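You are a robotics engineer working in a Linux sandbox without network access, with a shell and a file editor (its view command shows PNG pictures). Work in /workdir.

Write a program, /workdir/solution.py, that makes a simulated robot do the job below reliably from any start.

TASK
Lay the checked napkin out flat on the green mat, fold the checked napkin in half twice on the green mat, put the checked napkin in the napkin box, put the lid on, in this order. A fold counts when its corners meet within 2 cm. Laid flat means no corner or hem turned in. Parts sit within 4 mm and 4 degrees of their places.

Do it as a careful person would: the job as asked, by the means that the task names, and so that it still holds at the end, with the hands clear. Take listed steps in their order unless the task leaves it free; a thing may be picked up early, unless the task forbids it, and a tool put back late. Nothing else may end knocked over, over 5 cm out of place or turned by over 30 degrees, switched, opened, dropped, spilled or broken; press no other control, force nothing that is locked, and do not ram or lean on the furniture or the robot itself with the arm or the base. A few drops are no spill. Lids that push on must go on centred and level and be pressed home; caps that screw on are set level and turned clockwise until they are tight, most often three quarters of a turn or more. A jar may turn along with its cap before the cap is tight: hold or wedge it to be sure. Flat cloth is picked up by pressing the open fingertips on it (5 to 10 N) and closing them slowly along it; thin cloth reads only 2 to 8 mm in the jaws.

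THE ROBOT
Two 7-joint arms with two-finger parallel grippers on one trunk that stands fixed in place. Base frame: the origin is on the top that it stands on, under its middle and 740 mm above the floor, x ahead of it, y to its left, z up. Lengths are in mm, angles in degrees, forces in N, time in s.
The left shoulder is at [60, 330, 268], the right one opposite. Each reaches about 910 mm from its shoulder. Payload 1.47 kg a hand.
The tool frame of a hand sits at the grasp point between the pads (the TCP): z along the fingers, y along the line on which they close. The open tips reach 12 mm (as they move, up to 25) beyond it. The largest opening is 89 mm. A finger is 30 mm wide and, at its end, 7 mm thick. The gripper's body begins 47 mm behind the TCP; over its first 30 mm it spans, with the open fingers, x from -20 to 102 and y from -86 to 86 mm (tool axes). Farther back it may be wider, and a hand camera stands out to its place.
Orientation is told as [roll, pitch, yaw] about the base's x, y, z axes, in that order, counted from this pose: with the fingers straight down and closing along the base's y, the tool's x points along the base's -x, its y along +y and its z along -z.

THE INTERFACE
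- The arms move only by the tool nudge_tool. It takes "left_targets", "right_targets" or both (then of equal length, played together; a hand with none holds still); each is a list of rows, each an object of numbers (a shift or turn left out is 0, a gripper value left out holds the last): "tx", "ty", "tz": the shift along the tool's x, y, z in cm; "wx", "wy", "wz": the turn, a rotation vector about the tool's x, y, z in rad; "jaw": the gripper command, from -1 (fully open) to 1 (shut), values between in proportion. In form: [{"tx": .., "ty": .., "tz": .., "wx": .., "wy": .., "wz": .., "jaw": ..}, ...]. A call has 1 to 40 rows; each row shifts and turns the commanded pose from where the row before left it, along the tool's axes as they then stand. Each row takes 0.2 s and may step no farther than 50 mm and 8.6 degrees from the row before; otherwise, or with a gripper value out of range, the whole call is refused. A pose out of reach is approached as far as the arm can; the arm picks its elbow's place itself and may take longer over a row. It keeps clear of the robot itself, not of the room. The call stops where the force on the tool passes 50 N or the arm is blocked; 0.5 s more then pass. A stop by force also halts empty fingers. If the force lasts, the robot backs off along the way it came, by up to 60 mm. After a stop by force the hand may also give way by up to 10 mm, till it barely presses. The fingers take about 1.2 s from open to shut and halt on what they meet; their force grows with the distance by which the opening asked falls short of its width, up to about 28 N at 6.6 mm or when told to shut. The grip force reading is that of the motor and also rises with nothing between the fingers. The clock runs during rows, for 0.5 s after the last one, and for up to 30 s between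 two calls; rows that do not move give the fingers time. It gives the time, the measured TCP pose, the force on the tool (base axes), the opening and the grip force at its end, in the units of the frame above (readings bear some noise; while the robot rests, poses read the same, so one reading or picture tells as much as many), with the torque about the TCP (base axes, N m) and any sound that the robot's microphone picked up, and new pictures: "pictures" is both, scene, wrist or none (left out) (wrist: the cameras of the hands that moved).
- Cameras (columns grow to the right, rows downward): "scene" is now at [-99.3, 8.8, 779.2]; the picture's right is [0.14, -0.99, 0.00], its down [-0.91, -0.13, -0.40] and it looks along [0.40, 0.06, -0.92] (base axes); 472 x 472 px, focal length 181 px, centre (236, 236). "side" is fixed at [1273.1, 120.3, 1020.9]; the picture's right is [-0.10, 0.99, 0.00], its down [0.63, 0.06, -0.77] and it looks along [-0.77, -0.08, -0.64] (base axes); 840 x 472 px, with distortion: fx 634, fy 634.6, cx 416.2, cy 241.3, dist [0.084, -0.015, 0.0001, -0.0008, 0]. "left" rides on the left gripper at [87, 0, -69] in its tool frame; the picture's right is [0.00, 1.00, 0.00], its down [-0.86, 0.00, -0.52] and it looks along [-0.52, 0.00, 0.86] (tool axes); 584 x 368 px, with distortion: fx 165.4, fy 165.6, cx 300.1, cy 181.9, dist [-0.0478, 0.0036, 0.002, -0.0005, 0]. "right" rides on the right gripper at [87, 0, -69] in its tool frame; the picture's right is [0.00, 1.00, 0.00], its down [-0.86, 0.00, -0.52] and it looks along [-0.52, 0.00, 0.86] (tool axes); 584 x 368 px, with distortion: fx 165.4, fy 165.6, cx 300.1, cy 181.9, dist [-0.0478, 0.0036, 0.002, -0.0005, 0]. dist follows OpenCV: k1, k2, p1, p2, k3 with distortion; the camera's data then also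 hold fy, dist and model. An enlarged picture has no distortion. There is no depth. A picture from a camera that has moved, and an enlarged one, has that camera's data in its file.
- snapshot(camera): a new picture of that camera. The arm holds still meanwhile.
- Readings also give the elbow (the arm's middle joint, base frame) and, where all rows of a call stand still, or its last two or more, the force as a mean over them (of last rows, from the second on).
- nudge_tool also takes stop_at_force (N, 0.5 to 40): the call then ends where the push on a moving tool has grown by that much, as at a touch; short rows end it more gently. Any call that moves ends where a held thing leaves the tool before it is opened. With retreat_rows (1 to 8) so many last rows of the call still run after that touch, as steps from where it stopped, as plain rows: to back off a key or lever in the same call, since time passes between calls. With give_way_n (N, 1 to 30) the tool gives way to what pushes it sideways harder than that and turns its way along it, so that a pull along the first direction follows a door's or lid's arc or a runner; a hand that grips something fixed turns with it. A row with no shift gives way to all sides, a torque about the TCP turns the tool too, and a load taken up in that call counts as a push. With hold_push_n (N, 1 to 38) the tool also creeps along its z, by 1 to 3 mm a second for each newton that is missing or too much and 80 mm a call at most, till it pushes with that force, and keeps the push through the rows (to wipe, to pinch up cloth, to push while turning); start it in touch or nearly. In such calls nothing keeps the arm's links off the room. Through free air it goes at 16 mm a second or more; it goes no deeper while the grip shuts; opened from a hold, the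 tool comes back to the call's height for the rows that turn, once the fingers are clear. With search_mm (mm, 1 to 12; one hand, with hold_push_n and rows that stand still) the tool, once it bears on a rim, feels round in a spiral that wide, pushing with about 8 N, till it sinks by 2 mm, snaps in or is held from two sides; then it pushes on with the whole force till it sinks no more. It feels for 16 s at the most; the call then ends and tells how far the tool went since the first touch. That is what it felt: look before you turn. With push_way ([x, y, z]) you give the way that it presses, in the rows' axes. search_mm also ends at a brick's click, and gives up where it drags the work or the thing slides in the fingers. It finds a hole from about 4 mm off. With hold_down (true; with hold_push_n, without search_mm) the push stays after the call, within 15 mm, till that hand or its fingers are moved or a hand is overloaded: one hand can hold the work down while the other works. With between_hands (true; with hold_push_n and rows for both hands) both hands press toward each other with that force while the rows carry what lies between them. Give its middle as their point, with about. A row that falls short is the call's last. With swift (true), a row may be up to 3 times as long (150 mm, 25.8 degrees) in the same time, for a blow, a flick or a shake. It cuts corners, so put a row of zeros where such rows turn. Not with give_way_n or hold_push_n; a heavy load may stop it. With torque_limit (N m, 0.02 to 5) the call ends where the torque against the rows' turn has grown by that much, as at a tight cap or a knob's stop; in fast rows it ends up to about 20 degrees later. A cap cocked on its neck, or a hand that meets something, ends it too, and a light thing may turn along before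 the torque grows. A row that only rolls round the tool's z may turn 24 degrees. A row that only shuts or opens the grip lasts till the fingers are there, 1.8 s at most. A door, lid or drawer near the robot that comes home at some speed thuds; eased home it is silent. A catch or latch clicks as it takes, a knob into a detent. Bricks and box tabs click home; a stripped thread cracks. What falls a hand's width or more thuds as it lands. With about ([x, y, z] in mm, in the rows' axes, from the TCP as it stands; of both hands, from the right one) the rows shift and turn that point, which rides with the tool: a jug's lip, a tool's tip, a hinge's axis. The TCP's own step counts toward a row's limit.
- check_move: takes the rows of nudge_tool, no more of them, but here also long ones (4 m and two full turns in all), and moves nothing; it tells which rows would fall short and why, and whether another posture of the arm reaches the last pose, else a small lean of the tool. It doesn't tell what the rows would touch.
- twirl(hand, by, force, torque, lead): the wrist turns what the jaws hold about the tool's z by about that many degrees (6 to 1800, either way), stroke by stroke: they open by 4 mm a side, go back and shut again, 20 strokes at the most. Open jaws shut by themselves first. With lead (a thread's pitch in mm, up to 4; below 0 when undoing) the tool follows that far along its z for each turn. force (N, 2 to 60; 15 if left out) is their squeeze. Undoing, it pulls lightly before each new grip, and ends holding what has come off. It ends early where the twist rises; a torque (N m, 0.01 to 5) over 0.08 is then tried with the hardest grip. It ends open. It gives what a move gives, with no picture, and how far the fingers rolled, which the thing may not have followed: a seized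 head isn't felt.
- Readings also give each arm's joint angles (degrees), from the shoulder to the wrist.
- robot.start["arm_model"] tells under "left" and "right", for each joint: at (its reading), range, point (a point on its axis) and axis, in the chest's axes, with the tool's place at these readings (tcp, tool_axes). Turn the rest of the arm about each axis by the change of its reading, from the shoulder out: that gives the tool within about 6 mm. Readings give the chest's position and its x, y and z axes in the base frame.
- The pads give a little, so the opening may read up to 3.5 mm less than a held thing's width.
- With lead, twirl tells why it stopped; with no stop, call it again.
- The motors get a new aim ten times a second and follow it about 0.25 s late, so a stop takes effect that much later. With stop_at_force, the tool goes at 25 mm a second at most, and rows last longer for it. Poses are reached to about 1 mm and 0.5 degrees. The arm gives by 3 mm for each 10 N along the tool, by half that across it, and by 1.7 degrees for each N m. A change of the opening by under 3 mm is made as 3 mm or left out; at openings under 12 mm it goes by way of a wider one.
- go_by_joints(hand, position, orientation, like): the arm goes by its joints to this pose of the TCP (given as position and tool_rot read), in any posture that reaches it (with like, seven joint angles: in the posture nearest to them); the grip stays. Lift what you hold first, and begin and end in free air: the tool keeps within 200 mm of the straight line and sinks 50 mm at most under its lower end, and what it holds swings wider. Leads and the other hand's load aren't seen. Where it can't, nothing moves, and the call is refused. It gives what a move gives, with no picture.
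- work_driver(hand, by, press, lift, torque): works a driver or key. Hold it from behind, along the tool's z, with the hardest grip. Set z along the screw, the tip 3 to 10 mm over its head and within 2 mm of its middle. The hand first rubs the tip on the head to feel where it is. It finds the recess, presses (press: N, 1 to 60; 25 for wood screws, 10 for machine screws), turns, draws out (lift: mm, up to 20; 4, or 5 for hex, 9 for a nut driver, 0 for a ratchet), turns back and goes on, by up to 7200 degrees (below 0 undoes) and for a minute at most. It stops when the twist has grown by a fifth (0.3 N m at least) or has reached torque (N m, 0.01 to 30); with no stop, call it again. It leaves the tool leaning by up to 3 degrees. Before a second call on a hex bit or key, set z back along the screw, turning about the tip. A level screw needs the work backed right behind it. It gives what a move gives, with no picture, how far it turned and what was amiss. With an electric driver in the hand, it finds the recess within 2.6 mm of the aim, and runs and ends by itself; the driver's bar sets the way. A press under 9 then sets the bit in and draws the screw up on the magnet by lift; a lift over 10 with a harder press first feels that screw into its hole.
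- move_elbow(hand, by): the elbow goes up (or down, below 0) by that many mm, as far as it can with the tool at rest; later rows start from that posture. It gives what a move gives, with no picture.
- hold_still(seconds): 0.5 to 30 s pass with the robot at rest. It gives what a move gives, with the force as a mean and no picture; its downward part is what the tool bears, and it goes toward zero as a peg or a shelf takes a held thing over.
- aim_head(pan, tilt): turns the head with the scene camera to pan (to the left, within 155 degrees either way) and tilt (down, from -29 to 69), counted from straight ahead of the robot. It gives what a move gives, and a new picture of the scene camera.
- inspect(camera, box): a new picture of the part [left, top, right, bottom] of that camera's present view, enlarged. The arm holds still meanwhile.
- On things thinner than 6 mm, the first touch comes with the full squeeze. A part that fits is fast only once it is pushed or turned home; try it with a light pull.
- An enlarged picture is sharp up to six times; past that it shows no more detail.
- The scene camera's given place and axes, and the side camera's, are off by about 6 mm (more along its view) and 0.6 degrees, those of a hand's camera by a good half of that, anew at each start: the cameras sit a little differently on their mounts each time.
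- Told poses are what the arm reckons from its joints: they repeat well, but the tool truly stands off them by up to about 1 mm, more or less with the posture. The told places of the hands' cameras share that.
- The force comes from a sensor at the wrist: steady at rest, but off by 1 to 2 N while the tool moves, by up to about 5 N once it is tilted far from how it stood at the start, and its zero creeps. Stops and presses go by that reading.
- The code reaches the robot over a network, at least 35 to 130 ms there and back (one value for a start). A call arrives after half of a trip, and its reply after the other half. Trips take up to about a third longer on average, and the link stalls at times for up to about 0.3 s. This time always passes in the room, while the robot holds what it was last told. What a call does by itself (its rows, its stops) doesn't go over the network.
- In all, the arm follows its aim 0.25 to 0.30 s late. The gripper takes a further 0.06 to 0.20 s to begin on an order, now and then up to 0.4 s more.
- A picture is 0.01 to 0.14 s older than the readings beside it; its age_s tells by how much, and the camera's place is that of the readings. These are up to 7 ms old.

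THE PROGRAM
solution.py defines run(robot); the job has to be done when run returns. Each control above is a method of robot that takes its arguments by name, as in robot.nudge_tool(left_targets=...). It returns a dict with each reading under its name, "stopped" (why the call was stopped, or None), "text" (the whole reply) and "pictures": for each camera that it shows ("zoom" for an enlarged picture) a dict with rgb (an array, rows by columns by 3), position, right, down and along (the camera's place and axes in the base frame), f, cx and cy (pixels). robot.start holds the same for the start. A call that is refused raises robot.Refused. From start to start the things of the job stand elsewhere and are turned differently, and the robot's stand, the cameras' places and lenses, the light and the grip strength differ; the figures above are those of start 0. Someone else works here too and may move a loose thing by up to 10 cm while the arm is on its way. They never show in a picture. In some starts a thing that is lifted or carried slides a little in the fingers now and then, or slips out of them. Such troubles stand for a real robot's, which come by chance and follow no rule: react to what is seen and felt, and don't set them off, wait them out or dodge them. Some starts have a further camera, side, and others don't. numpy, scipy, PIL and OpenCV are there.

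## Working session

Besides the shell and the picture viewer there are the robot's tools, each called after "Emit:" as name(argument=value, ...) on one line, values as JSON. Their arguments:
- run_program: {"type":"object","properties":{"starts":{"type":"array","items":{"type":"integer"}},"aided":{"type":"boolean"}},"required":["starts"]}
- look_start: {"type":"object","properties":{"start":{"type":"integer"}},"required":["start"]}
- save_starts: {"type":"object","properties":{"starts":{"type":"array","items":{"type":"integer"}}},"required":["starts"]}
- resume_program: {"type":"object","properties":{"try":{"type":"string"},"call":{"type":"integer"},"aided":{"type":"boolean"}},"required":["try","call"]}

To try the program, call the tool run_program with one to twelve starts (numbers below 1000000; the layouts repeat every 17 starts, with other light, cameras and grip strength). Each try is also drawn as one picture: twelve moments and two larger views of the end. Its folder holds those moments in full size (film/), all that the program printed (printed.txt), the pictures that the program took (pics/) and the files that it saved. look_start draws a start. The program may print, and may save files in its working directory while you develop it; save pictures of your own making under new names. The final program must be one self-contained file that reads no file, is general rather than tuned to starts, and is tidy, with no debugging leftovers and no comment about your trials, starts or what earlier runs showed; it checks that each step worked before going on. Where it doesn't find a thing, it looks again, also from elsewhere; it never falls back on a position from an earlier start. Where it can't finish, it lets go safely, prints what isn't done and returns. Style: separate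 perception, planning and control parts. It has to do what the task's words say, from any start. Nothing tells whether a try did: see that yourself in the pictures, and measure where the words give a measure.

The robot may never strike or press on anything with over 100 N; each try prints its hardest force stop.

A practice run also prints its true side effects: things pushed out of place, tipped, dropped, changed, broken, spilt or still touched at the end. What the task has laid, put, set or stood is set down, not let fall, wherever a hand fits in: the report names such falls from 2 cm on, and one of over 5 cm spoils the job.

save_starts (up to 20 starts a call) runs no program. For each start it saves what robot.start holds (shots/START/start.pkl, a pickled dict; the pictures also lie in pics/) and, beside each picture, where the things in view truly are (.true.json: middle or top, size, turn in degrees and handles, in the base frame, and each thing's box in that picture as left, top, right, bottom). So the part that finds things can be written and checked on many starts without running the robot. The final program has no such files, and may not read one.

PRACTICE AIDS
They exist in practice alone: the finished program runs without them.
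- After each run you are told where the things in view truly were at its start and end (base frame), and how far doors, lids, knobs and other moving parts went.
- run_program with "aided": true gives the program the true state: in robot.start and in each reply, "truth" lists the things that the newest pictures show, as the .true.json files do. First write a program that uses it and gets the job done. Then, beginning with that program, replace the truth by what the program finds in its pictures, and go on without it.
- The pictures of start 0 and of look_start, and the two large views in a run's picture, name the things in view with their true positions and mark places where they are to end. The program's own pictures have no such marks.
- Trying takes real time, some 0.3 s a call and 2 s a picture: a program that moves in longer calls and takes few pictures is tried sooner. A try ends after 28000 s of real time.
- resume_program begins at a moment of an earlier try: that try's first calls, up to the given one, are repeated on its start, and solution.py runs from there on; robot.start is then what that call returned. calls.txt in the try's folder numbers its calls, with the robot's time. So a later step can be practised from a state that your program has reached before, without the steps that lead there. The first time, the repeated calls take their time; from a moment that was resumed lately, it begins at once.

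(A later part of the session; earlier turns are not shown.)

```bash
cd /workdir && cat src/e_job.py
```

```text
# ======================================================================================
# The job
# ======================================================================================

OWN_HAND = {'box': 'left', 'lid': 'right'}
GRIP_OPENINGS = {'box': 26., 'lid': 72.}
STEPS = ('lay the napkin flat', 'fold it in half', 'fold it in half again', 'put it in the box', 'put the lid on')
ROUNDS = 6
HEAD_TURNS = ((0, 58), (25, 55), (-25, 55), (0, 40))


class Job:
    def __init__(self, robot):
        self.arms = Arms(robot)
        self.eyes = Eyes(self.arms)
        self.mat = None
        self.blocks = {}
        self.homes = {}
        self.clutter = []
        self.history = []
        self.done = 0
        self.round = 0
        self.flaws = []

    # ----- looking --------------------------------------------------------------------

    def search(self, find):
        """What a finder makes of the head camera's pictures, tried with the head turned several ways."""
        self.arms.travel({})
        for pan, tilt in HEAD_TURNS:
            found = find(self.eyes.turn_head(pan, tilt))
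            if found is not None:
                return found
        found = find(self.view_from('right', survey_pose(np.array([420., -60.]))))
        if found is None:
            raise GiveUp('something that the job needs is not to be seen')
        return found

    def view_from(self, hand, pose):
        self.arms.travel({hand: pose})
        return self.eyes.snapshot(hand)

    def picture_of(self, block, hand, view):
        return self.eyes.close_up(hand, replace(block, side=block.side + 50).vertices(), view).picture

    def locate(self, name, hand, yaw=None):
        """Measures the box or the lid from straight above, following it if it has been moved."""
        for attempt in range(5):
            block = self.blocks[name]
            view = self.view_from(hand, hover_pose(hand, block.centre, 230, yaw))
            rough = find_blocks(view).get(name)
            fitted = rough and fit_block([self.picture_of(rough, hand, view)], rough, self.eyes.mounts[hand])
            if fitted:
                found = fitted[0]
            else:
                found = rough or self.search(lambda seen: find_blocks(seen).get(name))
            self.blocks[name] = replace(found, yaw=block.yaw + wrap(found.yaw - block.yaw, 90))
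            DEV.note('locate', name, bool(fitted), self.blocks[name])
            if fitted and length(found.centre - block.centre) < 40:
                return self.blocks[name]
        raise Setback(f'the {name} could not be measured')

    def calibrate(self, name):
        """Finds how a hand's camera sits on its mount, from views of a block at several turns and heights."""
        hand = OWN_HAND[name]
        for attempt in range(3):
            block = self.locate(name, hand)
            middle = easy_yaw(hand, block.centre)
            poses = [hover_pose(hand, block.centre + shift, z, middle + turn) for shift, z, turn in
                     (((50, 0), 340, 75), ((0, 0), 190, 75), ((0, 0), 190, -75), ((-40, 0), 340, -75))]
            pictures = [self.picture_of(block, hand, self.view_from(hand, pose)) for pose in poses]
            fitted = fit_block(pictures, replace(block, side=(BOX if name == 'box' else LID).side),
                               self.eyes.mounts[hand], calibrate=True, reaches=(12, 6, 3, 3))
            DEV.note('calibrate', name, fitted)
            if fitted and length(fitted[0].centre - block.centre) < 12:
                self.blocks[name], self.eyes.mounts[hand] = fitted
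                return

    def survey(self):
        """Looks at the napkin from above, once nothing else is in the way; beside the mat if it is not on it."""
        for shift in ((0, 0), (-30, -120), (-30, 100)):
            pose = survey_pose(work_centre(self.mat) + shift)
            view = self.view_from('right', pose)
            for name, block in intruders(find_blocks(view), self.blocks, self.mat).items():
                DEV.note('MOVED', name, block)
                self.blocks[name] = block
                self.park(name)
                view = self.view_from('right', pose)
            cloth = self.cloth_within('right', self.mat.low - 30, self.mat.high + 30, view)
            if cloth:
                return cloth
        box = self.blocks['box'].centre
        view = self.view_from('left', hover_pose('left', box - [60, 80], 370))
        cloth = self.cloth_within('left', np.array([150, box[1] - 330]), box + 250, view)
        if not cloth:
            raise GiveUp('the napkin is not to be seen')
        return cloth

    def cloth_within(self, hand, low, high, view=None, least=0.1):
        rim = at_height(list(itertools.product(*zip(low, high))), 0)
        cloth = find_cloth(self.eyes.close_up(hand, rim, view), self.mat, window=(low, high))
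        DEV.show(cloth) if cloth else None
        return cloth if cloth and cloth.share > least else None

    # ----- box and lid ----------------------------------------------------------------

    def take(self, name, hand, grip):
        self.arms.travel({hand: raised(grip)}, GRIP_OPENINGS[name])
        self.arms.move([{hand: shifted(grip, z=32 if name == 'box' else 20)}])
        self.arms.move([{hand: grip}], step=5, stop_at_force=8)
        self.arms.wait([hand], opening=0)
        if not self.arms.holds(hand) or (self.arms.opening(hand) > 30) != (name == 'lid'):
            raise Setback(f'the grip on the {name} failed')

    def release(self, hand):
        self.arms.wait([hand], opening=min(self.arms.opening(hand) + 24, WIDE_OPEN), may_stop=True)
        self.arms.move([{hand: raised(self.arms.aim[hand])}], step=25, may_stop=True)

    def set_down(self, hand):
        """Lowers the box or the lid, if a hand still holds it, until it stands, and lets go."""
        self.arms.wait([hand], 3, may_stop=True)
        pose = self.arms.aim[hand]
        if self.arms.holds(hand) and self.arms.squeezes(hand):
            self.arms.move([{hand: pose_at(pose, 38, pose[3])}], step=3, may_stop=True, stop_at_force=3)
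        self.release(hand)

    def way_to(self, name, hand, goal, cloth=None, obstacles=()):
        """The poses of a hand that carries the box or the lid to a goal; None if there are none."""
        others = [block.corners() for other, block in self.blocks.items() if other != name]
        route = plan_route(self.blocks[name], goal, [*others, *self.clutter, *obstacles], self.mat)
        return route and plan_carry(name, self.blocks[name], route, hand, cloth)

    def carry(self, name, hand, goals, cloth=None, obstacles=()):
        """Brings the box or the lid, just clear of the table, to the first goal within reach, and sees it there."""
        goal = next((goal for goal in goals if self.way_to(name, hand, goal, cloth, obstacles)), None)
        if goal is None:
            raise Setback(f'there is no place for the {name}')
        for attempt in range(6):
            try:
                block = self.locate(name, hand)
                if length(block.centre - goal.centre) < 12 and abs(block.yaw - goal.yaw) < 5:
                    return
                poses = self.way_to(name, hand, goal, cloth, obstacles) or self.way_to(name, hand, goal, cloth)
                if not poses:
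                    raise GiveUp(f'there is no way to carry the {name}')
                self.take(name, hand, poses[0])
                self.homes.setdefault(name, block)
                try:
                    self.arms.move([{hand: shifted(pose, z=8)} for pose in poses], step=30)
                    self.arms.move([{hand: poses[-1]}], step=3, may_stop=True, stop_at_force=3)
                finally:
                    self.blocks[name] = carried(block, poses[0], self.arms.aim[hand])
                self.release(hand)
            except Setback as setback:
                DEV.note('SETBACK', setback)
                self.set_down(hand)
        raise GiveUp(f'the {name} could not be moved')

    def park(self, name, cloth=None):
        """Puts the box or the lid on a free place beside the work."""
        self.carry(name, OWN_HAND[name], parking_places(name, self.blocks[name], self.mat, self.clutter), cloth)

    def clear_mat(self):
        self.mat = self.search(find_mat)
        for name in OWN_HAND:
            self.blocks[name] = self.search(lambda view: find_blocks(view).get(name))
        for name in OWN_HAND:
            self.calibrate(name)
        overview = self.view_from('right', survey_pose(work_centre(self.mat)))
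        self.mat = find_mat(overview) or self.mat
        DEV.note('mat', self.mat)
        for name, hand in OWN_HAND.items():
            around = self.view_from(hand, hover_pose(hand, self.blocks[name].centre, 340))
            self.clutter += find_clutter(around, self.mat, self.blocks[name])
            DEV.note('clutter', [c.tolist() for c in self.clutter])
            self.park(name, find_cloth(overview, self.mat))

    # ----- laying flat ----------------------------------------------------------------

    def let_go(self):
        """Lowers whatever cloth the hands still hold onto the mat, opens them and lifts them clear."""
        arms, anyway = self.arms, dict(may_stop=True, guarded=False)
        holding = [hand for hand in HANDS if arms.opening(hand) < 12 and arms.holds(hand) and arms.aim[hand][2] > 45]
        empty = [hand for hand in HANDS if hand not in holding]
        if empty:
            arms.wait(empty, 2, max(30, *map(arms.opening, empty)), **anyway)
            arms.move([{hand: raised(arms.aim[hand]) for hand in empty}], **anyway)
        if holding:
            if empty:
                arms.move(plan_travel(arms.aim, {**arms.aim, empty[0]: REST[empty[0]]}), **anyway)
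            middle = np.mean([arms.aim[hand][:2] for hand in holding], 0)
            shift = np.clip(middle, work_centre(self.mat) - 70, work_centre(self.mat) + 70) - middle
            over = arms.stance(holding, shift)
            arms.move([over, {hand: pose_at(pose, TIP + 12, pose[3]) for hand, pose in over.items()}], step=25, **anyway)
            arms.wait(holding, 2, 30, **anyway)
            arms.move([{hand: raised(arms.aim[hand]) for hand in holding}], **anyway)

    def approach(self, lays, opening=None):
        """Brings the hands over the grasp of the first of the lays that the robot can carry out."""
        for lay in itertools.islice(lays, 12):
            start = lay.grasp.start
            try:
                self.arms.travel(lifted(start, FREE_HEIGHT - TIP), opening or PINCH_OPENINGS[lay.hold.kind])
            except Setback as setback:
                DEV.note('SETBACK approach', setback)
                continue
            if self.arms.reaches([start] + lay.lift() + lay.stances()):
                DEV.plan(lay)
                return lay
        raise Setback('the napkin is out of reach')

    def lay_out(self, lay):
        """Lifts the napkin by a hold, draws it taut between the hands and trails it out on the mat."""
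        arms, hands = self.arms, lay.grasp.yaws
        arms.pinch(lay.grasp.start, lay.hold.kind)
        arms.move(lay.lift())
        gap = arms.stretch(lay.hold.width - 2 * INSET + 14) if len(hands) == 2 else arms.wait(hands, 3)
        DEV.note('gap', lay.grasp.gap, '->', gap)
        arms.move(lay.stances(gap), step=32)
        if lay.hold.kind == 'hem':
            arms.let_fall_outward(hands, -lay.course, -8)
        else:
            arms.move([arms.stance(hands)] * 3 + [arms.stance(hands, z=40)], PINCH_OPENINGS[lay.hold.kind], step=15)
        self.history.append(lay)

    def stroke(self, cloth, grasps):
        """Strokes the napkin outward from each of the grasps, and gives it as it then lies."""
        for grasp in grasps:
            DEV.note('plan stroke', grasp.hold.kind, grasp.middle)
            self.arms.iron(grasp)
        return self.survey() if grasps else cloth

    def smooth(self, cloth):
        """Strokes the corners of the spread napkin flat and pulls it square; gives it as it then lies."""
        DEV.note('spread', unevenness(cloth))
        cloth = self.stroke(cloth, plan_ironing(cloth, self.history[-1] if self.history else None))
        for attempt in range(2):
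            pull = unevenness(cloth) < 6 and plan_squaring(cloth)
            if pull:
                DEV.note('plan square up')
                self.arms.draw_apart(*pull)
                cloth = self.survey()
        return cloth

    def lay_flat(self):
        """Unfolds the napkin until it lies flat on the mat, and gives it as it then lies."""
        touches = setbacks = 0
        for attempt in range(30):
            try:
                cloth = self.survey()
                DEV.stage(self, 'unfold')
                cloth = self.stroke(cloth, plan_flap_strokes(cloth, self.history))
                if is_spread(cloth):
                    cloth = self.smooth(cloth)
                flaw = unevenness(cloth)
                if flaw <= max(touches - 2, 0) and self.mat.margin(outer_square(cloth)) > 0:
                    return cloth
                touches += flaw < 30
                holds = unfolding_holds(cloth, self.blocks, self.history)
                self.lay_out(self.approach(plan_unfolding(holds[setbacks % len(holds):], self.mat)))
                setbacks = 0
            except Setback as setback:
                DEV.note('SETBACK', setback)
                setbacks += 1
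                self.let_go()
        raise GiveUp('the napkin would not lie flat')

    # ----- folding --------------------------------------------------------------------

    def insist(self, miss, complaint):
        """Starts over if a result misses the mark; the mark eases with each round, and the last one goes on."""
        if miss > max(self.round - 2, 0):
            if self.round < ROUNDS - 1:
                raise Setback(complaint)
            self.flaws.append(complaint)

    def trail_down(self, lay, gap=None):
        """Trails the hanging napkin onto the mat, lets go and looks at it."""
        DEV.corners(self, lay, 'hang')
        self.arms.move(lay.stances(gap), step=24)
        self.arms.let_fall_outward(HANDS, -lay.course, 36)
        self.history = [lay]
        return self.survey()

    def fold_once(self, cloth):
        """Gives the folded napkin and the way from its hems to its crease."""
        lay = self.approach(first_folds(cloth, self.mat, self.blocks))
        DEV.corners(self, lay, 'before')
        self.arms.pinch(lay.grasp.start, 'middle')
        self.arms.move(lay.lift(), step=25)
        gap = self.arms.stretch(lay.grasp.gap + 12)
        DEV.note('gap', lay.grasp.gap, '->', gap)
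        cloth = self.trail_down(lay, gap + 2)
        DEV.corners(self, lay, 'end')
        DEV.stage(self, 'folded once', lay.course)
        self.insist(misfold(cloth, 1), 'the first fold is askew')
        return cloth, lay.course

    def raise_ridge(self, grasp):
        """Takes the folded napkin across its middle, with both layers at the hems.

        At the crease a pinch will do, since the layers are tied there. Once that end is lifted a little,
        both layers arch up between the wide open fingers at the hems, which then sweep them together.
        """
        arms, (leader, at_crease), (follower, at_hems) = self.arms, *grasp.start.items()
        arms.bear_on(follower, at_hems)
        arms.pinch({leader: at_crease}, 'middle')
        arms.move([{leader: shifted(at_crease, z=28)}], step=10, may_stop=True)
        arms.move([arms.stance([leader], 10 * unit(at_crease[:2] - at_hems[:2]))], step=2, may_stop=True, stop_at_force=2)
        DEV.note('INFO pulled', length(arms.aim[leader][:2] - at_crease[:2]))
        DEV.shot(arms, follower, 'open')
        arms.sweep(follower)
        DEV.shot(arms, follower, 'swept')
        arms.move([lifted(grasp.start, 45)], step=12, may_stop=True)
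        if not all(map(arms.holds, HANDS)):
            raise Setback('the fingers are empty')

    def fold_again(self, cloth, toward_crease):
        lay = self.approach(second_folds(cloth, toward_crease, self.mat, self.blocks))
        DEV.corners(self, lay, 'before')
        self.raise_ridge(lay.grasp)
        self.arms.move(lay.lift(), step=25)
        self.arms.wait(HANDS, 3)
        cloth = self.trail_down(lay)
        DEV.corners(self, lay, 'end')
        DEV.stage(self, 'folded twice', lay.course)
        self.insist(misfold(cloth, 2), 'the second fold is askew')
        return cloth, lay.course

    # ----- packing --------------------------------------------------------------------

    def reach_for_crease(self, cloth, toward_crease):
        """Sets the box ahead of the crease and brings a hand over that; gives the grasp and the way into the box."""
        for attempt in range(3):
            places = packing_places(crease_hold(cloth, toward_crease), self.blocks['box'])
            self.carry('box', 'left', places, cloth, [outer_square(cloth)])
            cloth = self.survey()
            hold, box = crease_hold(cloth, toward_crease), self.blocks['box']
            if length(packing_places(hold, box)[0].centre - box.centre) > 18:
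                continue
            for grasp in packing_grasps(hold, box):
                self.arms.travel(lifted(grasp.start, 130), BITE + 10)
                seen = find_blocks(self.eyes.snapshot(*grasp.yaws)).get('box')
                DEV.note('box seen', seen, box)
                if seen and length(seen.centre - box.centre) > 20 and attempt < 2:
                    break
                path = packing_path(grasp, box)
                if self.arms.reaches([grasp.start] + path[:-2]):
                    return grasp, path
        raise Setback('the napkin cannot be drawn into the box')

    def draw_into_box(self, cloth, toward_crease):
        """Draws the folded napkin by its crease over the wall of the box, and lets go."""
        grasp, path = self.reach_for_crease(cloth, toward_crease)
        DEV.corners(self, DEV.lay(grasp), 'before')
        self.arms.scoop(grasp)
        self.arms.move(path, step=14, may_stop=True)
        self.arms.wait(grasp.yaws, 3, 22, may_stop=True)
        self.arms.move([self.arms.stance(grasp.yaws, 18 * grasp.hold.inward, 70)], step=15, may_stop=True)
        DEV.keep = DEV.lay(grasp)

    def cloth_in_box(self):
        """The napkin, if it lies wholly in the box."""
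        box = self.locate('box', 'left')
        view = self.view_from('right', survey_pose(np.maximum(box.centre, [260, -np.inf]), 300))
        view = self.eyes.close_up('right', replace(box, side=box.side + 50).vertices(), view)
        cloth = find_packed_cloth(view, box)
        DEV.stage(self, 'packed')
        DEV.show(cloth) if cloth else None
        DEV.corners(self, DEV.keep, 'end')
        return cloth if cloth and rim_is_clear(view, box) else None

    def pack(self, cloth, toward_crease):
        """Puts the folded napkin in the box, and tries again as long as it stays behind well folded."""
        for attempt in range(3):
            self.draw_into_box(cloth, toward_crease)
            packed = self.cloth_in_box()
            if packed:
                self.insist(misfold(packed, 2) - 1, 'the napkin has come askew in the box')
                return
            cloth = self.survey()
            if misfold(cloth, 2) > 2:
                break
        raise Setback('the napkin does not lie in the box')

    def fold_and_pack(self):
        for self.round in range(ROUNDS):
            try:
                if self.done == 3:
                    self.history = []
                    self.park('box')
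                self.done = 0
                cloth = self.lay_flat()
                self.done = 1
                cloth, toward_crease = self.fold_once(cloth)
                self.done = 2
                cloth, toward_crease = self.fold_again(cloth, toward_crease)
                self.done = 3
                self.pack(cloth, toward_crease)
                self.done = 4
                return
            except Setback as setback:
                DEV.note('SETBACK round', setback)
                self.let_go()
        raise GiveUp('the napkin would not stay as it was laid')

    # ----- closing the box ------------------------------------------------------------

    def lid_in_hand(self, hand, lid, grip):
        """Measures where the lid hangs in the fingers."""
        pose = self.arms.measured(hand)
        rise = pose[2] - grip[2]
        expected = replace(carried(lid, grip, pose), foot=rise, top=LID.top + rise)
        fitted = fit_block([self.eyes.snapshot(hand).picture], expected, self.eyes.mounts[hand], reaches=(14, 6, 3))
        DEV.note('in hand', expected.centre, expected.yaw, fitted and (fitted[0].centre, fitted[0].yaw))
        return fitted[0] if fitted else expected

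    def press_lid_home(self, hand):
        """Lets go of the bow, presses on the lid beside it and tells by its height whether it is home."""
        self.arms.wait([hand], 5, hold_push_n=10)
        at_bow = self.arms.measured(hand)
        self.arms.wait([hand], opening=GRIP_OPENINGS['lid'])
        self.arms.press({hand: at_bow}, 8)
        self.arms.wait([hand], 5, hold_push_n=18)
        height = self.arms.measured(hand)[2] - finger_reach(GRIP_OPENINGS['lid'])
        DEV.note('INFO lid top', height, at_bow[2])
        self.arms.move([{hand: pose_at(at_bow, height + 25, at_bow[3])}], may_stop=True)
        return height < BOX.top + 11

    def put_lid_on(self, hand):
        """Tells whether the lid went home; if it did not, it is put back on the table."""
        arms, box, lid = self.arms, self.locate('box', hand), self.locate('lid', hand)
        plan = plan_capping(lid, box, hand)
        if plan is None:
            raise Setback('the lid is out of reach')
        grip, seat = plan
        self.take('lid', hand, grip)
        route = [{hand: shifted(riding_pose(grip, lid, place), z=z)} for place, z in plan_lid_route(lid, seat, box, self.clutter, self.mat)]
        try:
            arms.move(route + route[-1:], step=25)
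        finally:
            self.blocks['lid'] = carried(lid, grip, arms.aim[hand])
        over = riding_pose(arms.measured(hand), self.lid_in_hand(hand, lid, grip), seat)
        arms.move([{hand: over}])
        arms.move([{hand: pose_at(over, grip[2] + 15, over[3])}], step=3, may_stop=True, stop_at_force=6)
        seated = self.press_lid_home(hand)
        if not seated:
            arms.wait([hand], opening=0)
            arms.move([{hand: over}] + route[::-1], step=25)
            arms.move([{hand: grip}], step=3, may_stop=True, stop_at_force=3)
            self.blocks['lid'] = lid
        self.release(hand)
        return seated

    def close_box(self):
        """Brings the box back to where it stood and puts the lid on, handing the lid over if need be."""
        self.carry('box', 'left', [self.homes.get('box', self.blocks['box'])])
        DEV.stage(self, 'box home')
        self.arms.rest = FAR_REST
        for attempt in range(7):
            hand = next((h for h in HANDS[::-1] if plan_capping(self.blocks['lid'], self.blocks['box'], h)), None)
            try:
                if hand is None:
                    self.carry('lid', 'right', relay_places(self.blocks['lid'], self.blocks['box'], self.mat))
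                elif self.put_lid_on(hand):
                    self.done = 5
                    return
            except Setback as setback:
                DEV.note('SETBACK lid', setback)
                self.set_down(hand or 'right')
        raise GiveUp('the lid would not go on')


def run(robot):
    job = Job(robot)
    try:
        job.clear_mat()
        job.fold_and_pack()
        job.close_box()
        job.arms.travel({})
        if job.flaws:
            print(f'Not done as it should be: {"; ".join(job.flaws)}.')
    except (Setback, GiveUp) as reason:
        DEV.note('TROUBLE', reason)
        job.let_go()
        if job.done < len(STEPS):
            print(f'Not done: {", ".join(STEPS[job.done:])}; {reason}.')
```

```bash
cd /workdir && grep -n -B14 -A4 "fell short" runs/084_start25/log.txt | cut -c1-250 | head -70; echo; grep -n -B22 -A3 "no place" runs/084_start49/log.txt | cut -c1-250; python3 dev/sm.py runs/083_start* runs/082_start* runs/081_start* 2>/dev/null | grep -E "==|FOLD 2|sweep" | cut -c1-150
```

```text
367-    ! every row is in reach
368-  NOTE plan middle w318 lr t84 c-92 -290
369-  NOTE REL before [[-158, -155, 1], [-155, 157, 1], [157, -153, 11], [153, 152, 9]]
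370-[257 1689s c464.7] nudge 3  l:[359.1 150.6  26.7] [ 0.  -0.1 93.4] F[-0.4, -0.6, -0.2] M[0.1, -0.06, 0.01] o30.0 g0 j[-86, 75, -106] r:[ 375.8 -132.4   27.7] [  0.1  -0.2 -86.8] F[0.9, 0.4, 0.3] M[-0.07, 0.12, 0.01] o30.4 g0 j[-25, 6, -66]
371-[258 1692s c465.7] nudge 2 {'hold_push_n': 5.0} l:[360.  151.1  26.3] [-0.1 -0.1 93.5] F[-1.4, -0.2, 7.0] M[0.1, 0.03, 0.01] o30.4 g0 j[-86, 75, -106] r:[ 376.  -132.4   26.3] [  0.1  -0.1 -86.7] F[-0.2, -0.4, 5.5] M[-0.08, 0.18, 0.02] o30.4 g0 j
372-[259 1714s c471.5] nudge 1 {'hold_push_n': 5.0} l:[360.  151.   26.1] [-0.4 -0.1 93.6] F[-0.7, -0.4, 4.2] M[0.11, -0.09, 0.0] o1.9 g28 j[-86, 75, -106] r:[ 376.9 -132.1   26. ] [ -0.2   0.  -86.7] F[0.5, 0.6, 4.5] M[-0.05, 0.1, 0.01] o2.3 g6 j[-2
373-[260 1718s c472.3] nudge 1  l:[358.8 151.   37.5] [-0.3 -0.1 93.6] F[-0.2, -0.3, -0.7] M[0.04, -0.01, -0.01] o1.9 g28 j[-88, 73, -105] r:[ 375.8 -133.    37.6] [  0.1  -0.2 -86.7] F[0.7, 0.2, 0.0] M[-0.03, 0.1, 0.01] o2.3 g6 j[-26, 4, -64]
374-[261 1742s c477.1] nudge 21  l:[202.9 198.7 202.2] [  0.1  -0.3 177.5] F[-0.5, -0.4, -0.7] M[0.06, -0.07, -0.02] o1.9 g28 j[-137, 46, -20] r:[485.9 188.2 202.2] [ 0.   0.1 -1.9] F[0.6, 0.1, 0.1] M[-0.02, 0.09, 0.0] o2.3 g6 j[-9, 7, -130]
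375-[262 1747s c478.4] nudge 2 {'stop_at_force': 2.5} l:[198.3 198.9 202.3] [  0.1  -0.2 177.5] F[2.0, -1.0, -0.8] M[0.13, -0.09, -0.02] o1.9 g28 j[-138, 46, -19] r:[489.3 189.1 201.1] [ 0.   0.2 -2. ] F[-1.7, 0.3, -0.1] M[-0.04, 0.15, 0.0] o2.3 g6 j
376-    ! stopped in row 2 (left hand): the force on the tool changed by as much as was asked; the commanded pose now lies on the row's line, as far along as the tool got
377-  NOTE gap 283.7 -> 285.7
378-  NOTE REL hang [[-62, 112, 1], [248, 140, 1], [-31, -201, 11], [273, -168, 9]]
379-[263 1768s c482.6] nudge 19  l:[193.7  -8.1  74. ] [ -0.1   0.  177.9] F[-0.5, -0.3, -0.6] M[0.05, -0.08, -0.02] o1.9 g28 j[-96, 74, 15] r:[479.1 -33.7  63.9] [ 0.  -0.1 -2. ] F[0.2, 0.1, 0.0] M[-0.01, 0.05, 0.01] o2.3 g6 j[-13, 7, -148]
380-    ! left hand out of reach, approached as far as the arm can: row 15 (row 15: the arm would meet the robot's body; short by 19.0 mm and 0.0 degrees)
381:  NOTE SETBACK round the left hand fell short of its aim
382-[264 1780s c485.0] nudge 3  l:[194.4  -8.   37.2] [ -0.1   0.  177.9] F[-0.8, -0.2, -0.6] M[0.04, -0.13, -0.02] o1.9 g28 j[-71, 22, 50] r:[479.8 -33.2  36.5] [-0.1 -0.2 -2.1] F[0.7, 0.0, 0.6] M[-0.03, 0.12, 0.01] o2.3 g6 j[-12, 8, -148]
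383-[265 1787s c486.6] nudge 2  l:[194.3  -8.   37.1] [ -0.1   0.  177.9] F[-0.7, -0.4, -0.7] M[0.05, -0.1, 0.0] o30.0 g0 j[-71, 22, 50] r:[479.7 -33.2  36.4] [-0.1 -0.2 -2.1] F[0.6, 0.2, 0.2] M[-0.03, 0.08, 0.01] o30.4 g0 j[-12, 8, -148]
384-[266 1791s c487.8] nudge 2  l:[193.7  -8.2 109.8] [  0.    0.1 178. ] F[-0.7, -0.6, -0.6] M[0.1, -0.1, 0.0] o30.0 g0 j[-106, 39, 37] r:[479.6 -33.5 110.3] [ 0.  -0.2 -2.1] F[0.6, -0.3, -0.2] M[0.03, 0.09, 0.01] o30.4 g0 j[-13, 5, -146]
385-[267 1803s c497.2] nudge 39  l:[299.  480.7 258.7] [   0.1    0.  -180. ] F[-0.5, -0.6, -0.7] M[0.09, -0.08, 0.0] o88.9 g0 j[-157, 16, -48] r:[292.    0.4 370. ] [  0.2  11.9 179.6] F[0.9, -0.1, 0.1] M[0.04, 0.13, 0.02] o88.9 g0 j[30, 2, 52]
--
456-    ! every row is in reach
457-  NOTE plan middle w318 lr t87 c-92 -290
458-  NOTE REL before [[-153, -156, 1], [-152, 155, 1], [156, -156, 9], [151, 155, 9]]
459-[315 2069s c589.3] nudge 3  l:[349.4 146.7  26.9] [ 0.  -0.2 90.6] F[-0.6, -1.0, -0.4] M[0.15, -0.08, 0.0] o29.6 g0 j[-87, 77, -109] r:[ 352.8 -138.    26.9] [ -0.3   0.  -89.4] F[0.7, 0.2, 0.4] M[-0.04, 0.11, 0.0] o29.6 g0 j[-20, 3, -60]
460-[316 2072s c590.3] nudge 2 {'hold_push_n': 5.0} l:[350.2 146.6  26.3] [-0.1 -0.1 90.6] F[-2.3, -0.6, 7.4] M[0.17, 0.03, 0.01] o30.0 g1 j[-87, 77, -109] r:[ 353.6 -137.5   26.3] [  0.    0.1 -89.4] F[0.2, -1.6, 7.8] M[-0.09, 0.13, 0.01] o30.0 g0 j
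461-[317 2096s c595.9] nudge 1 {'hold_push_n': 5.0} l:[350.4 146.1  26.1] [-0.4 -0.1 90.7] F[0.0, -0.9, 4.3] M[0.16, -0.09, 0.0] o2.3 g4 j[-87, 77, -109] r:[ 353.3 -137.5   26.1] [ -0.1   0.3 -89.5] F[0.7, -0.8, 4.9] M[-0.1, 0.11, 0.01] o1.9 g28 j[-2
462-[318 2102s c596.7] nudge 1  l:[349.2 146.5  37.9] [-0.2 -0.1 90.6] F[-0.4, -1.0, -0.4] M[0.14, -0.06, 0.0] o2.3 g4 j[-89, 75, -108] r:[ 352.8 -138.    38. ] [ -0.2   0.3 -89.5] F[0.7, 0.3, -0.2] M[-0.05, 0.12, 0.01] o1.9 g28 j[-20, 1, -58]
463-[319 2140s c601.5] nudge 21  l:[202.8 198.4 202. ] [ -0.1  -0.3 177.9] F[-0.2, -0.8, -0.6] M[0.11, -0.04, 0.0] o2.3 g4 j[-137, 47, -20] r:[485.7 188.1 201.2] [ 0.   0.1 -2.1] F[0.8, -0.2, 0.2] M[0.04, 0.14, -0.03] o1.9 g28 j[-6, 4, -129]
464-[320 2147s c602.8] nudge 2 {'stop_at_force': 2.5} l:[197.1 197.8 202.2] [ -0.1  -0.3 177.9] F[1.4, -0.9, -0.4] M[0.12, -0.08, 0.0] o2.3 g4 j[-138, 46, -20] r:[489.1 188.1 201.2] [ 0.   0.2 -2.1] F[-1.4, 0.2, 0.2] M[-0.02, 0.1, -0.01] o1.9 g28 j[-
465-    ! stopped in row 2 (right hand): the force on the tool changed by as much as was asked; the commanded pose now lies on the row's line, as far along as the tool got
466-  NOTE gap 284.4 -> 286.6
467-  NOTE REL hang [[-62, 131, 1], [249, 145, 1], [-47, -178, 9], [263, -157, 9]]
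468-[321 2172s c607.3] nudge 19  l:[191.8 -21.3  62.7] [  0.1  -0.1 177.9] F[0.2, -1.0, -0.5] M[0.14, -0.05, 0.0] o2.3 g4 j[-92, 72, 18] r:[480.5 -49.1  53.2] [-0.1 -0.3 -2.3] F[0.2, 0.0, -0.1] M[0.01, 0.13, -0.02] o1.9 g28 j[-9, 5, -147]
469-    ! left hand out of reach, approached as far as the arm can: row 16 (row 16: the arm would meet the robot's body; short by 19.0 mm and 0.0 degrees)
470:  NOTE SETBACK round the left hand fell short of its aim
471-[322 2179s c608.5] nudge 3  l:[191.6 -20.6  36. ] [  0.    0.3 178. ] F[0.2, -0.7, 0.5] M[0.1, -0.06, 0.0] o2.3 g4 j[-85, 72, 19] r:[480.6 -48.6  36.8] [-0.1  0.2 -1.8] F[0.0, 0.2, 0.2] M[-0.03, 0.14, -0.01] o1.9 g28 j[-8, 6, -148]
472-[323 2187s c610.1] nudge 2  l:[191.5 -20.7  36.2] [  0.1   0.4 177.9] F[-0.3, -0.9, 0.0] M[0.11, -0.04, 0.01] o30.4 g0 j[-85, 72, 19] r:[480.5 -48.8  36.7] [-0.1  0.2 -2. ] F[0.6, 0.0, 0.1] M[-0.01, 0.11, 0.01] o30.0 g0 j[-8, 6, -148]
473-[324 2191s c611.1] nudge 2  l:[191.3 -20.9 110.4] [  0.2   0.5 177.9] F[-0.4, -1.1, -0.2] M[0.16, -0.05, 0.01] o30.4 g0 j[-100, 60, 23] r:[480.4 -48.9 110. ] [-0.1  0.1 -2. ] F[0.6, 0.3, -0.1] M[-0.05, 0.1, 0.0] o30.0 g0 j[-9, 3, -146]
474-[325 2203s c620.5] nudge 39  l:[301.3 479.1 261. ] [  0.    0.  179.8] F[-0.4, -0.9, -0.5] M[0.13, -0.06, 0.0] o88.9 g0 j[-158, 15, -48] r:[290.8   0.3 369.1] [   0.1   12.1 -179.8] F[0.5, -0.2, -0.3] M[0.05, 0.07, 0.02] o88.9 g0 j[33, 4, 50]

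501-[343 2212s c651.2] nudge 1 {'hold_push_n': 5.0} r:[420.3 -81.1  26.4] [-0.1 -0.3 88.5] F[-0.6, 0.7, 4.2] M[0.03, -0.14, -0.01] o3.7 g7 j[-82, 76, 78]
502-[344 2223s c652.0] nudge 1  r:[419.4 -81.7  38. ] [ 0.1  0.  88.5] F[-0.9, 0.3, 0.2] M[0.01, -0.14, 0.0] o3.7 g7 j[-83, 74, 78]
503-[345 2239s c653.0] nudge 2  r:[418.2 -80.8  52.8] [ 0.1 -0.1 88.5] F[-0.5, 0.8, -0.2] M[-0.01, -0.12, -0.01] o3.7 g7 j[-85, 72, 79]
504-[346 2269s c654.7] nudge 6 {'stop_at_force': 2} r:[418.3 -86.9  52.4] [ 0.1 -0.1 88.4] F[-0.4, 0.6, -0.2] M[0.01, -0.11, 0.0] o3.7 g7 j[-85, 72, 78]
505-    ! stopped in row 6 (right hand): the force on the tool changed by as much as was asked; the commanded pose now lies on the row's line, as far along as the tool got
506-  NOTE INFO pulled 6.1
507-[347 2396s c672.6] nudge 22  l:[426.2  46.3  26.7] [ -0.4  -0.2 -91.7] F[0.0, 0.2, 2.8] M[-0.05, 0.0, 0.0] o4.4 g7 j[12, -7, 131]
508-  NOTE INFO sweep 4.4 2.8
509-[348 2406s c674.1] nudge 4  l:[422.9  48.1  69.2] [  0.1  -0.2 -91.7] F[-0.1, 0.1, -0.3] M[-0.03, -0.01, -0.01] o4.4 g7 j[13, -5, 130] r:[419.7 -80.7  69.7] [ 0.1  0.  88.5] F[-0.5, 0.3, -0.1] M[-0.03, -0.11, 0.0] o3.7 g7 j[-88, 70, 80]
510-[349 2430s c677.5] nudge 14  l:[606.  -75.6 180. ] [   0.3    0.1 -100.6] F[0.0, 0.3, -0.3] M[-0.05, 0.0, 0.0] o4.4 g6 j[12, -9, 120] r:[ 583.  -201.2  179.6] [-0.1  0.3 79.7] F[-0.9, 0.2, -0.1] M[0.0, -0.07, 0.0] o3.7 g6 j[-89, 57, 78]
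511-[350 2437s c678.7] nudge 3  l:[605.8 -75.3 179.9] [   0.3    0.1 -100.6] F[-0.1, 0.3, -0.4] M[-0.06, -0.01, 0.0] o4.4 g7 j[12, -9, 120] r:[ 582.6 -201.7  179.5] [-0.1  0.3 79.6] F[-0.7, 0.0, 0.0] M[0.02, -0.1, 0.0] o3.7 g7 j[-89, 57, 78]
512-  NOTE REL hang [[-66, 139, 5], [-68, 140, 6], [237, 183, 20], [244, 186, 5]]
513-[351 2460s c682.5] nudge 16  l:[361.5 -30.3  34.4] [  -0.1    0.  -100.6] F[0.0, 0.0, 1.0] M[-0.06, 0.0, 0.0] o4.4 g7 j[15, -9, 136] r:[ 336.2 -156.8   34.5] [-0.3  0.3 79.6] F[-0.4, -0.1, 1.0] M[0.04, -0.12, 0.0] o3.7 g7 j[-90, 75, 82]
514-[352 2467s c684.4] nudge 7  l:[322.7 -22.5  70. ] [  -0.1    0.  -100.6] F[0.0, 0.3, -0.3] M[-0.04, 0.01, -0.01] o28.1 g0 j[17, -5, 136] r:[ 299.  -150.5   70. ] [-0.3  0.3 79.6] F[-1.1, 0.0, -0.2] M[0.0, -0.16, 0.0] o27.6 g0 j[-101, 68, 89]
515-[353 2470s c688.2] nudge 16  l:[300.8 479.8 259.7] [  0.1   0.2 180. ] F[-0.1, 0.1, 0.0] M[0.0, -0.03, -0.01] o88.8 g0 j[-29, -20, -11] r:[351.2 -94.4 370.1] [  0.1  11.7 179.9] F[-0.7, 0.2, 0.0] M[-0.02, -0.12, -0.01] o88.8 g0 j[-135, 28, 12]
516-[354 2471s c688.2] snaps  {'camera': 'right'}
517-  TRUE napkin [[479, -24, 1], [482, -27, 1], [487, -24, 8], [473, -22, 22]] open 0.26 top 22.0 d [4, 9, 20, 22, 11, 23]
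518-[355 2472s c688.2] inspe  {'camera': 'right', 'box': [199, 0, 488, 196]}
519-  NOTE REL end [[159, 90, 1], [156, 92, 1], [149, 93, 22], [163, 93, 8]]
520-  NOTE RESULT [4, 9, 11, 20, 22, 23] top 22.0
521-  NOTE STAGE folded twice call 355
522-  NOTE FOLD 2 [166.  169.  166.8 161.9] 5.8 [2.6 6.2 7.  3.8]
523:  NOTE SETBACK round there is no place for the box
524-[356 2478s c691.6] nudge 2  l:[301.5 479.7 259.7] [   0.     0.1 -179.9] F[0.0, 0.1, -0.1] M[-0.02, -0.01, -0.01] o88.8 g0 j[-29, -20, -11] r:[351.  -94.4 369.8] [  0.   11.7 179.7] F[-0.9, -0.1, 0.1] M[0.03, -0.14, 0.01] o88.8 g0 j[-135, 28, 12]
525-[357 2479s c692.4] nudge 1  l:[301.5 479.7 259.7] [   0.     0.1 -179.9] F[0.0, 0.1, -0.1] M[-0.02, 0.0, -0.01] o88.8 g0 j[-29, -20, -11] r:[351.  -94.4 369.8] [  0.   11.7 179.7] F[-0.8, -0.1, 0.2] M[0.02, -0.12, 0.0] o88.8 g0 j[-135, 28, 12]
526-[358 2484s c695.5] nudge 12  l:[457.  288.8 229.4] [  0.1  -0.2 174.1] F[0.2, 0.1, -0.1] M[-0.03, 0.01, -0.02] o88.8 g0 j[-18, -5, 4] r:[ 300.  -479.9  259.4] [  -0.4    0.2 -179.7] F[-0.6, 0.3, -0.5] M[-0.05, -0.09, -0.01] o88.8 g0 j[-158, 16, -
== 083_start17
      sweep [('left', 9.6, 8.6)]
  366 RESULT [4,8,9,23,23,30]  FOLD 2 [163 166 162 163] 6 [5 1 9 3] 
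  428 RESULT [5,17,17,24,33,34]  FOLD 2 [162 171 168 158] 10 [ 2 3 14 1] 
== 083_start18
      sweep [('left', 7.4, 8.0)]
  441 RESULT [17,18,18,19,25,25]  FOLD 2 [165 176 162 163] 13 [ 1 1 15 4] 
      sweep [('left', 3.1, 8.1)]
  620 RESULT [9,14,19,19,25,30]  FOLD 2 [164 172 165 158] 7 [6 9 7 3] 
== 083_start20
      sweep [('left', 6.7, 8.1)]
  376 RESULT [3,5,6,6,7,8]  FOLD 2 [162 162 161 163] 6 [10 1 6 6] 
== 083_start21
      sweep [('left', 3.2, 8.0)]
  461 RESULT [15,17,22,25,32,46]  FOLD 2 [164 193 165 173] 19 [12 1 29 11] 
      sweep [('left', 8.1, 9.3)]
  728 RESULT [9,24,27,32,46,52]  FOLD 2 [164 186 177 164] 22 [ 6 1 30 3] 
== 083_start22
      sweep [('left', 5.9, 8.7)]
  414 RESULT [5,6,7,8,8,8]  FOLD 2 [164 163 164 162] 2 [1 1 3 3] 
  478 RESULT [6,6,6,13,15,18]  FOLD 2 [162 166 165 158] 3 [2 2 5 2 ] 
== 083_start23
      sweep [('left', 3.2, 6.5)]
  361 RESULT [3,4,4,12,15,16]  FOLD 2 [162 168 166 160 ] 7 [8 7 9 3 ] 
  425 RESULT [2,4,6,14,16,17]  FOLD 2 [156 166 161 156 ] 4 [3 5 4 1] 
== 083_start24
      sweep [('left', 5.1, 8.6)]
  303 RESULT [4,11,11,15,17,21]  FOLD 2 [165 168 161 168] 6 [6 1 7 3] 
  367 RESULT [6,7,9,10,11,12]  FOLD 2 [163 163 157 160] 2 [3 2 3 1 ] 
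== 083_start25
      sweep [('left', 5.3, 8.1)]
  341 RESULT [2,4,6,8,9,12]  FOLD 2 [164 167 160 159 ] 3 [2 4 4 2 ] 
  400 RESULT [6,7,11,22,25,31]  FOLD 2 [157 173 171 157] 13 [ 3 2 16 3] 
== 083_start27
      sweep [('left', 3.2, 5.7)]
  471 RESULT [5,5,10,10,11,11]  FOLD 2 [165 164 164 161] 4 [2 1 6 5] 
  560 RESULT [4,5,5,6,6,7]  FOLD 2 [162 160 162 157] 1 [2 1 3 1] 
== 083_start29
      sweep [('left', 3.2, 9.0)]
  525 RESULT [2,5,6,8,9,10]  FOLD 2 [161 168 164 162] 5 [6 5 8 5 ] 
  589 RESULT [2,7,9,11,12,13]  FOLD 2 [160 167 162 156] 5 [2 6 2 2] 
== 083_start31
      sweep [('left', 5.6, 7.9)]
  508 RESULT [1,16,17,52,55,56]  FOLD 2 [164 174 172 162] 11 [ 9 11 9 3] 
== 083_start32
      sweep [('left', 4.1, 9.1)]
  300 RESULT [1,5,10,12,12,13]  FOLD 2 [168 171 165 162] 7 [6 9 2 3] 
== 082_start17
      sweep [('left', 3.3, 8.0)]
  402 RESULT [3,18,18,20,28,31]  FOLD 2 [158 166 171 161] 8 [ 8 1 11 3] 
== 082_start18
      sweep [('left', 3.1, 8.0)]
  307 RESULT [5,7,8,11,14,14]  FOLD 2 [163 167 164 160] 4 [6 4 5 2] 
  372 RESULT [5,5,7,16,17,20]  FOLD 2 [160 169 167 158] 7 [2 2 9 3] 
== 082_start19
      sweep [('left', 8.0, 5.8)]
  305 RESULT [8,11,12,14,16,17]  FOLD 2 [165 168 168 161] 8 [3 9 2 5] 
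  371 RESULT [7,7,9,18,21,23]  FOLD 2 [161 164 167 158] 3 [2 3 2 5 ] 
== 082_start20
== 082_start21
      sweep [('left', 3.2, 8.1)]
  374 RESULT [7,22,24,26,42,48]  FOLD 2 [161 179 172 163] 14 [ 8 1 22 3] 
== 082_start23
== 082_start25
      sweep [('left', 3.0, 8.7)]
  482 RESULT [7,13,14,16,17,18]  FOLD 2 [162 167 163 161] 7 [11 1 6 5] 
== 082_start26
      sweep [('left', 5.3, 9.0)]
  322 RESULT [7,10,12,15,19,20]  FOLD 2 [162 165 161 160] 3 [5 1 5 2] 
  389 RESULT [11,16,17,17,20,21]  FOLD 2 [158 160 170 157 ] 2 [3 2 4 3] 
== 082_start27
== 082_start30
      sweep [('left', 6.1, 8.4)]
  351 RESULT [7,9,9,9,11,11]  FOLD 2 [162 165 161 164] 8 [12 2 5 3] 
  417 RESULT [6,8,8,15,17,17]  FOLD 2 [158 163 162 159 ] 4 [2 1 5 3] 
== 082_start31
      sweep [('left', 2.8, 7.9)]
  367 RESULT [4,8,9,11,11,12]  FOLD 2 [165 162 158 163] 5 [8 2 1 2] 
  426 RESULT [3,5,7,7,9,12]  FOLD 2 [161 168 160 157] 2 [3 3 4 0] 
== 082_start33
      sweep [('left', 10.0, 7.9)]
  378 RESULT [13,55,72,75,76,87]  FOLD 2 [176 185 197 156] 32 [ 1 17 36 3] 
== 081_start8
      sweep [('left', 8.4, 7.1)]
  314 RESULT [11,106,117,122,199,208]  FOLD 2 [221 179 251 169] 21 [31 23 30 2 ] 
```

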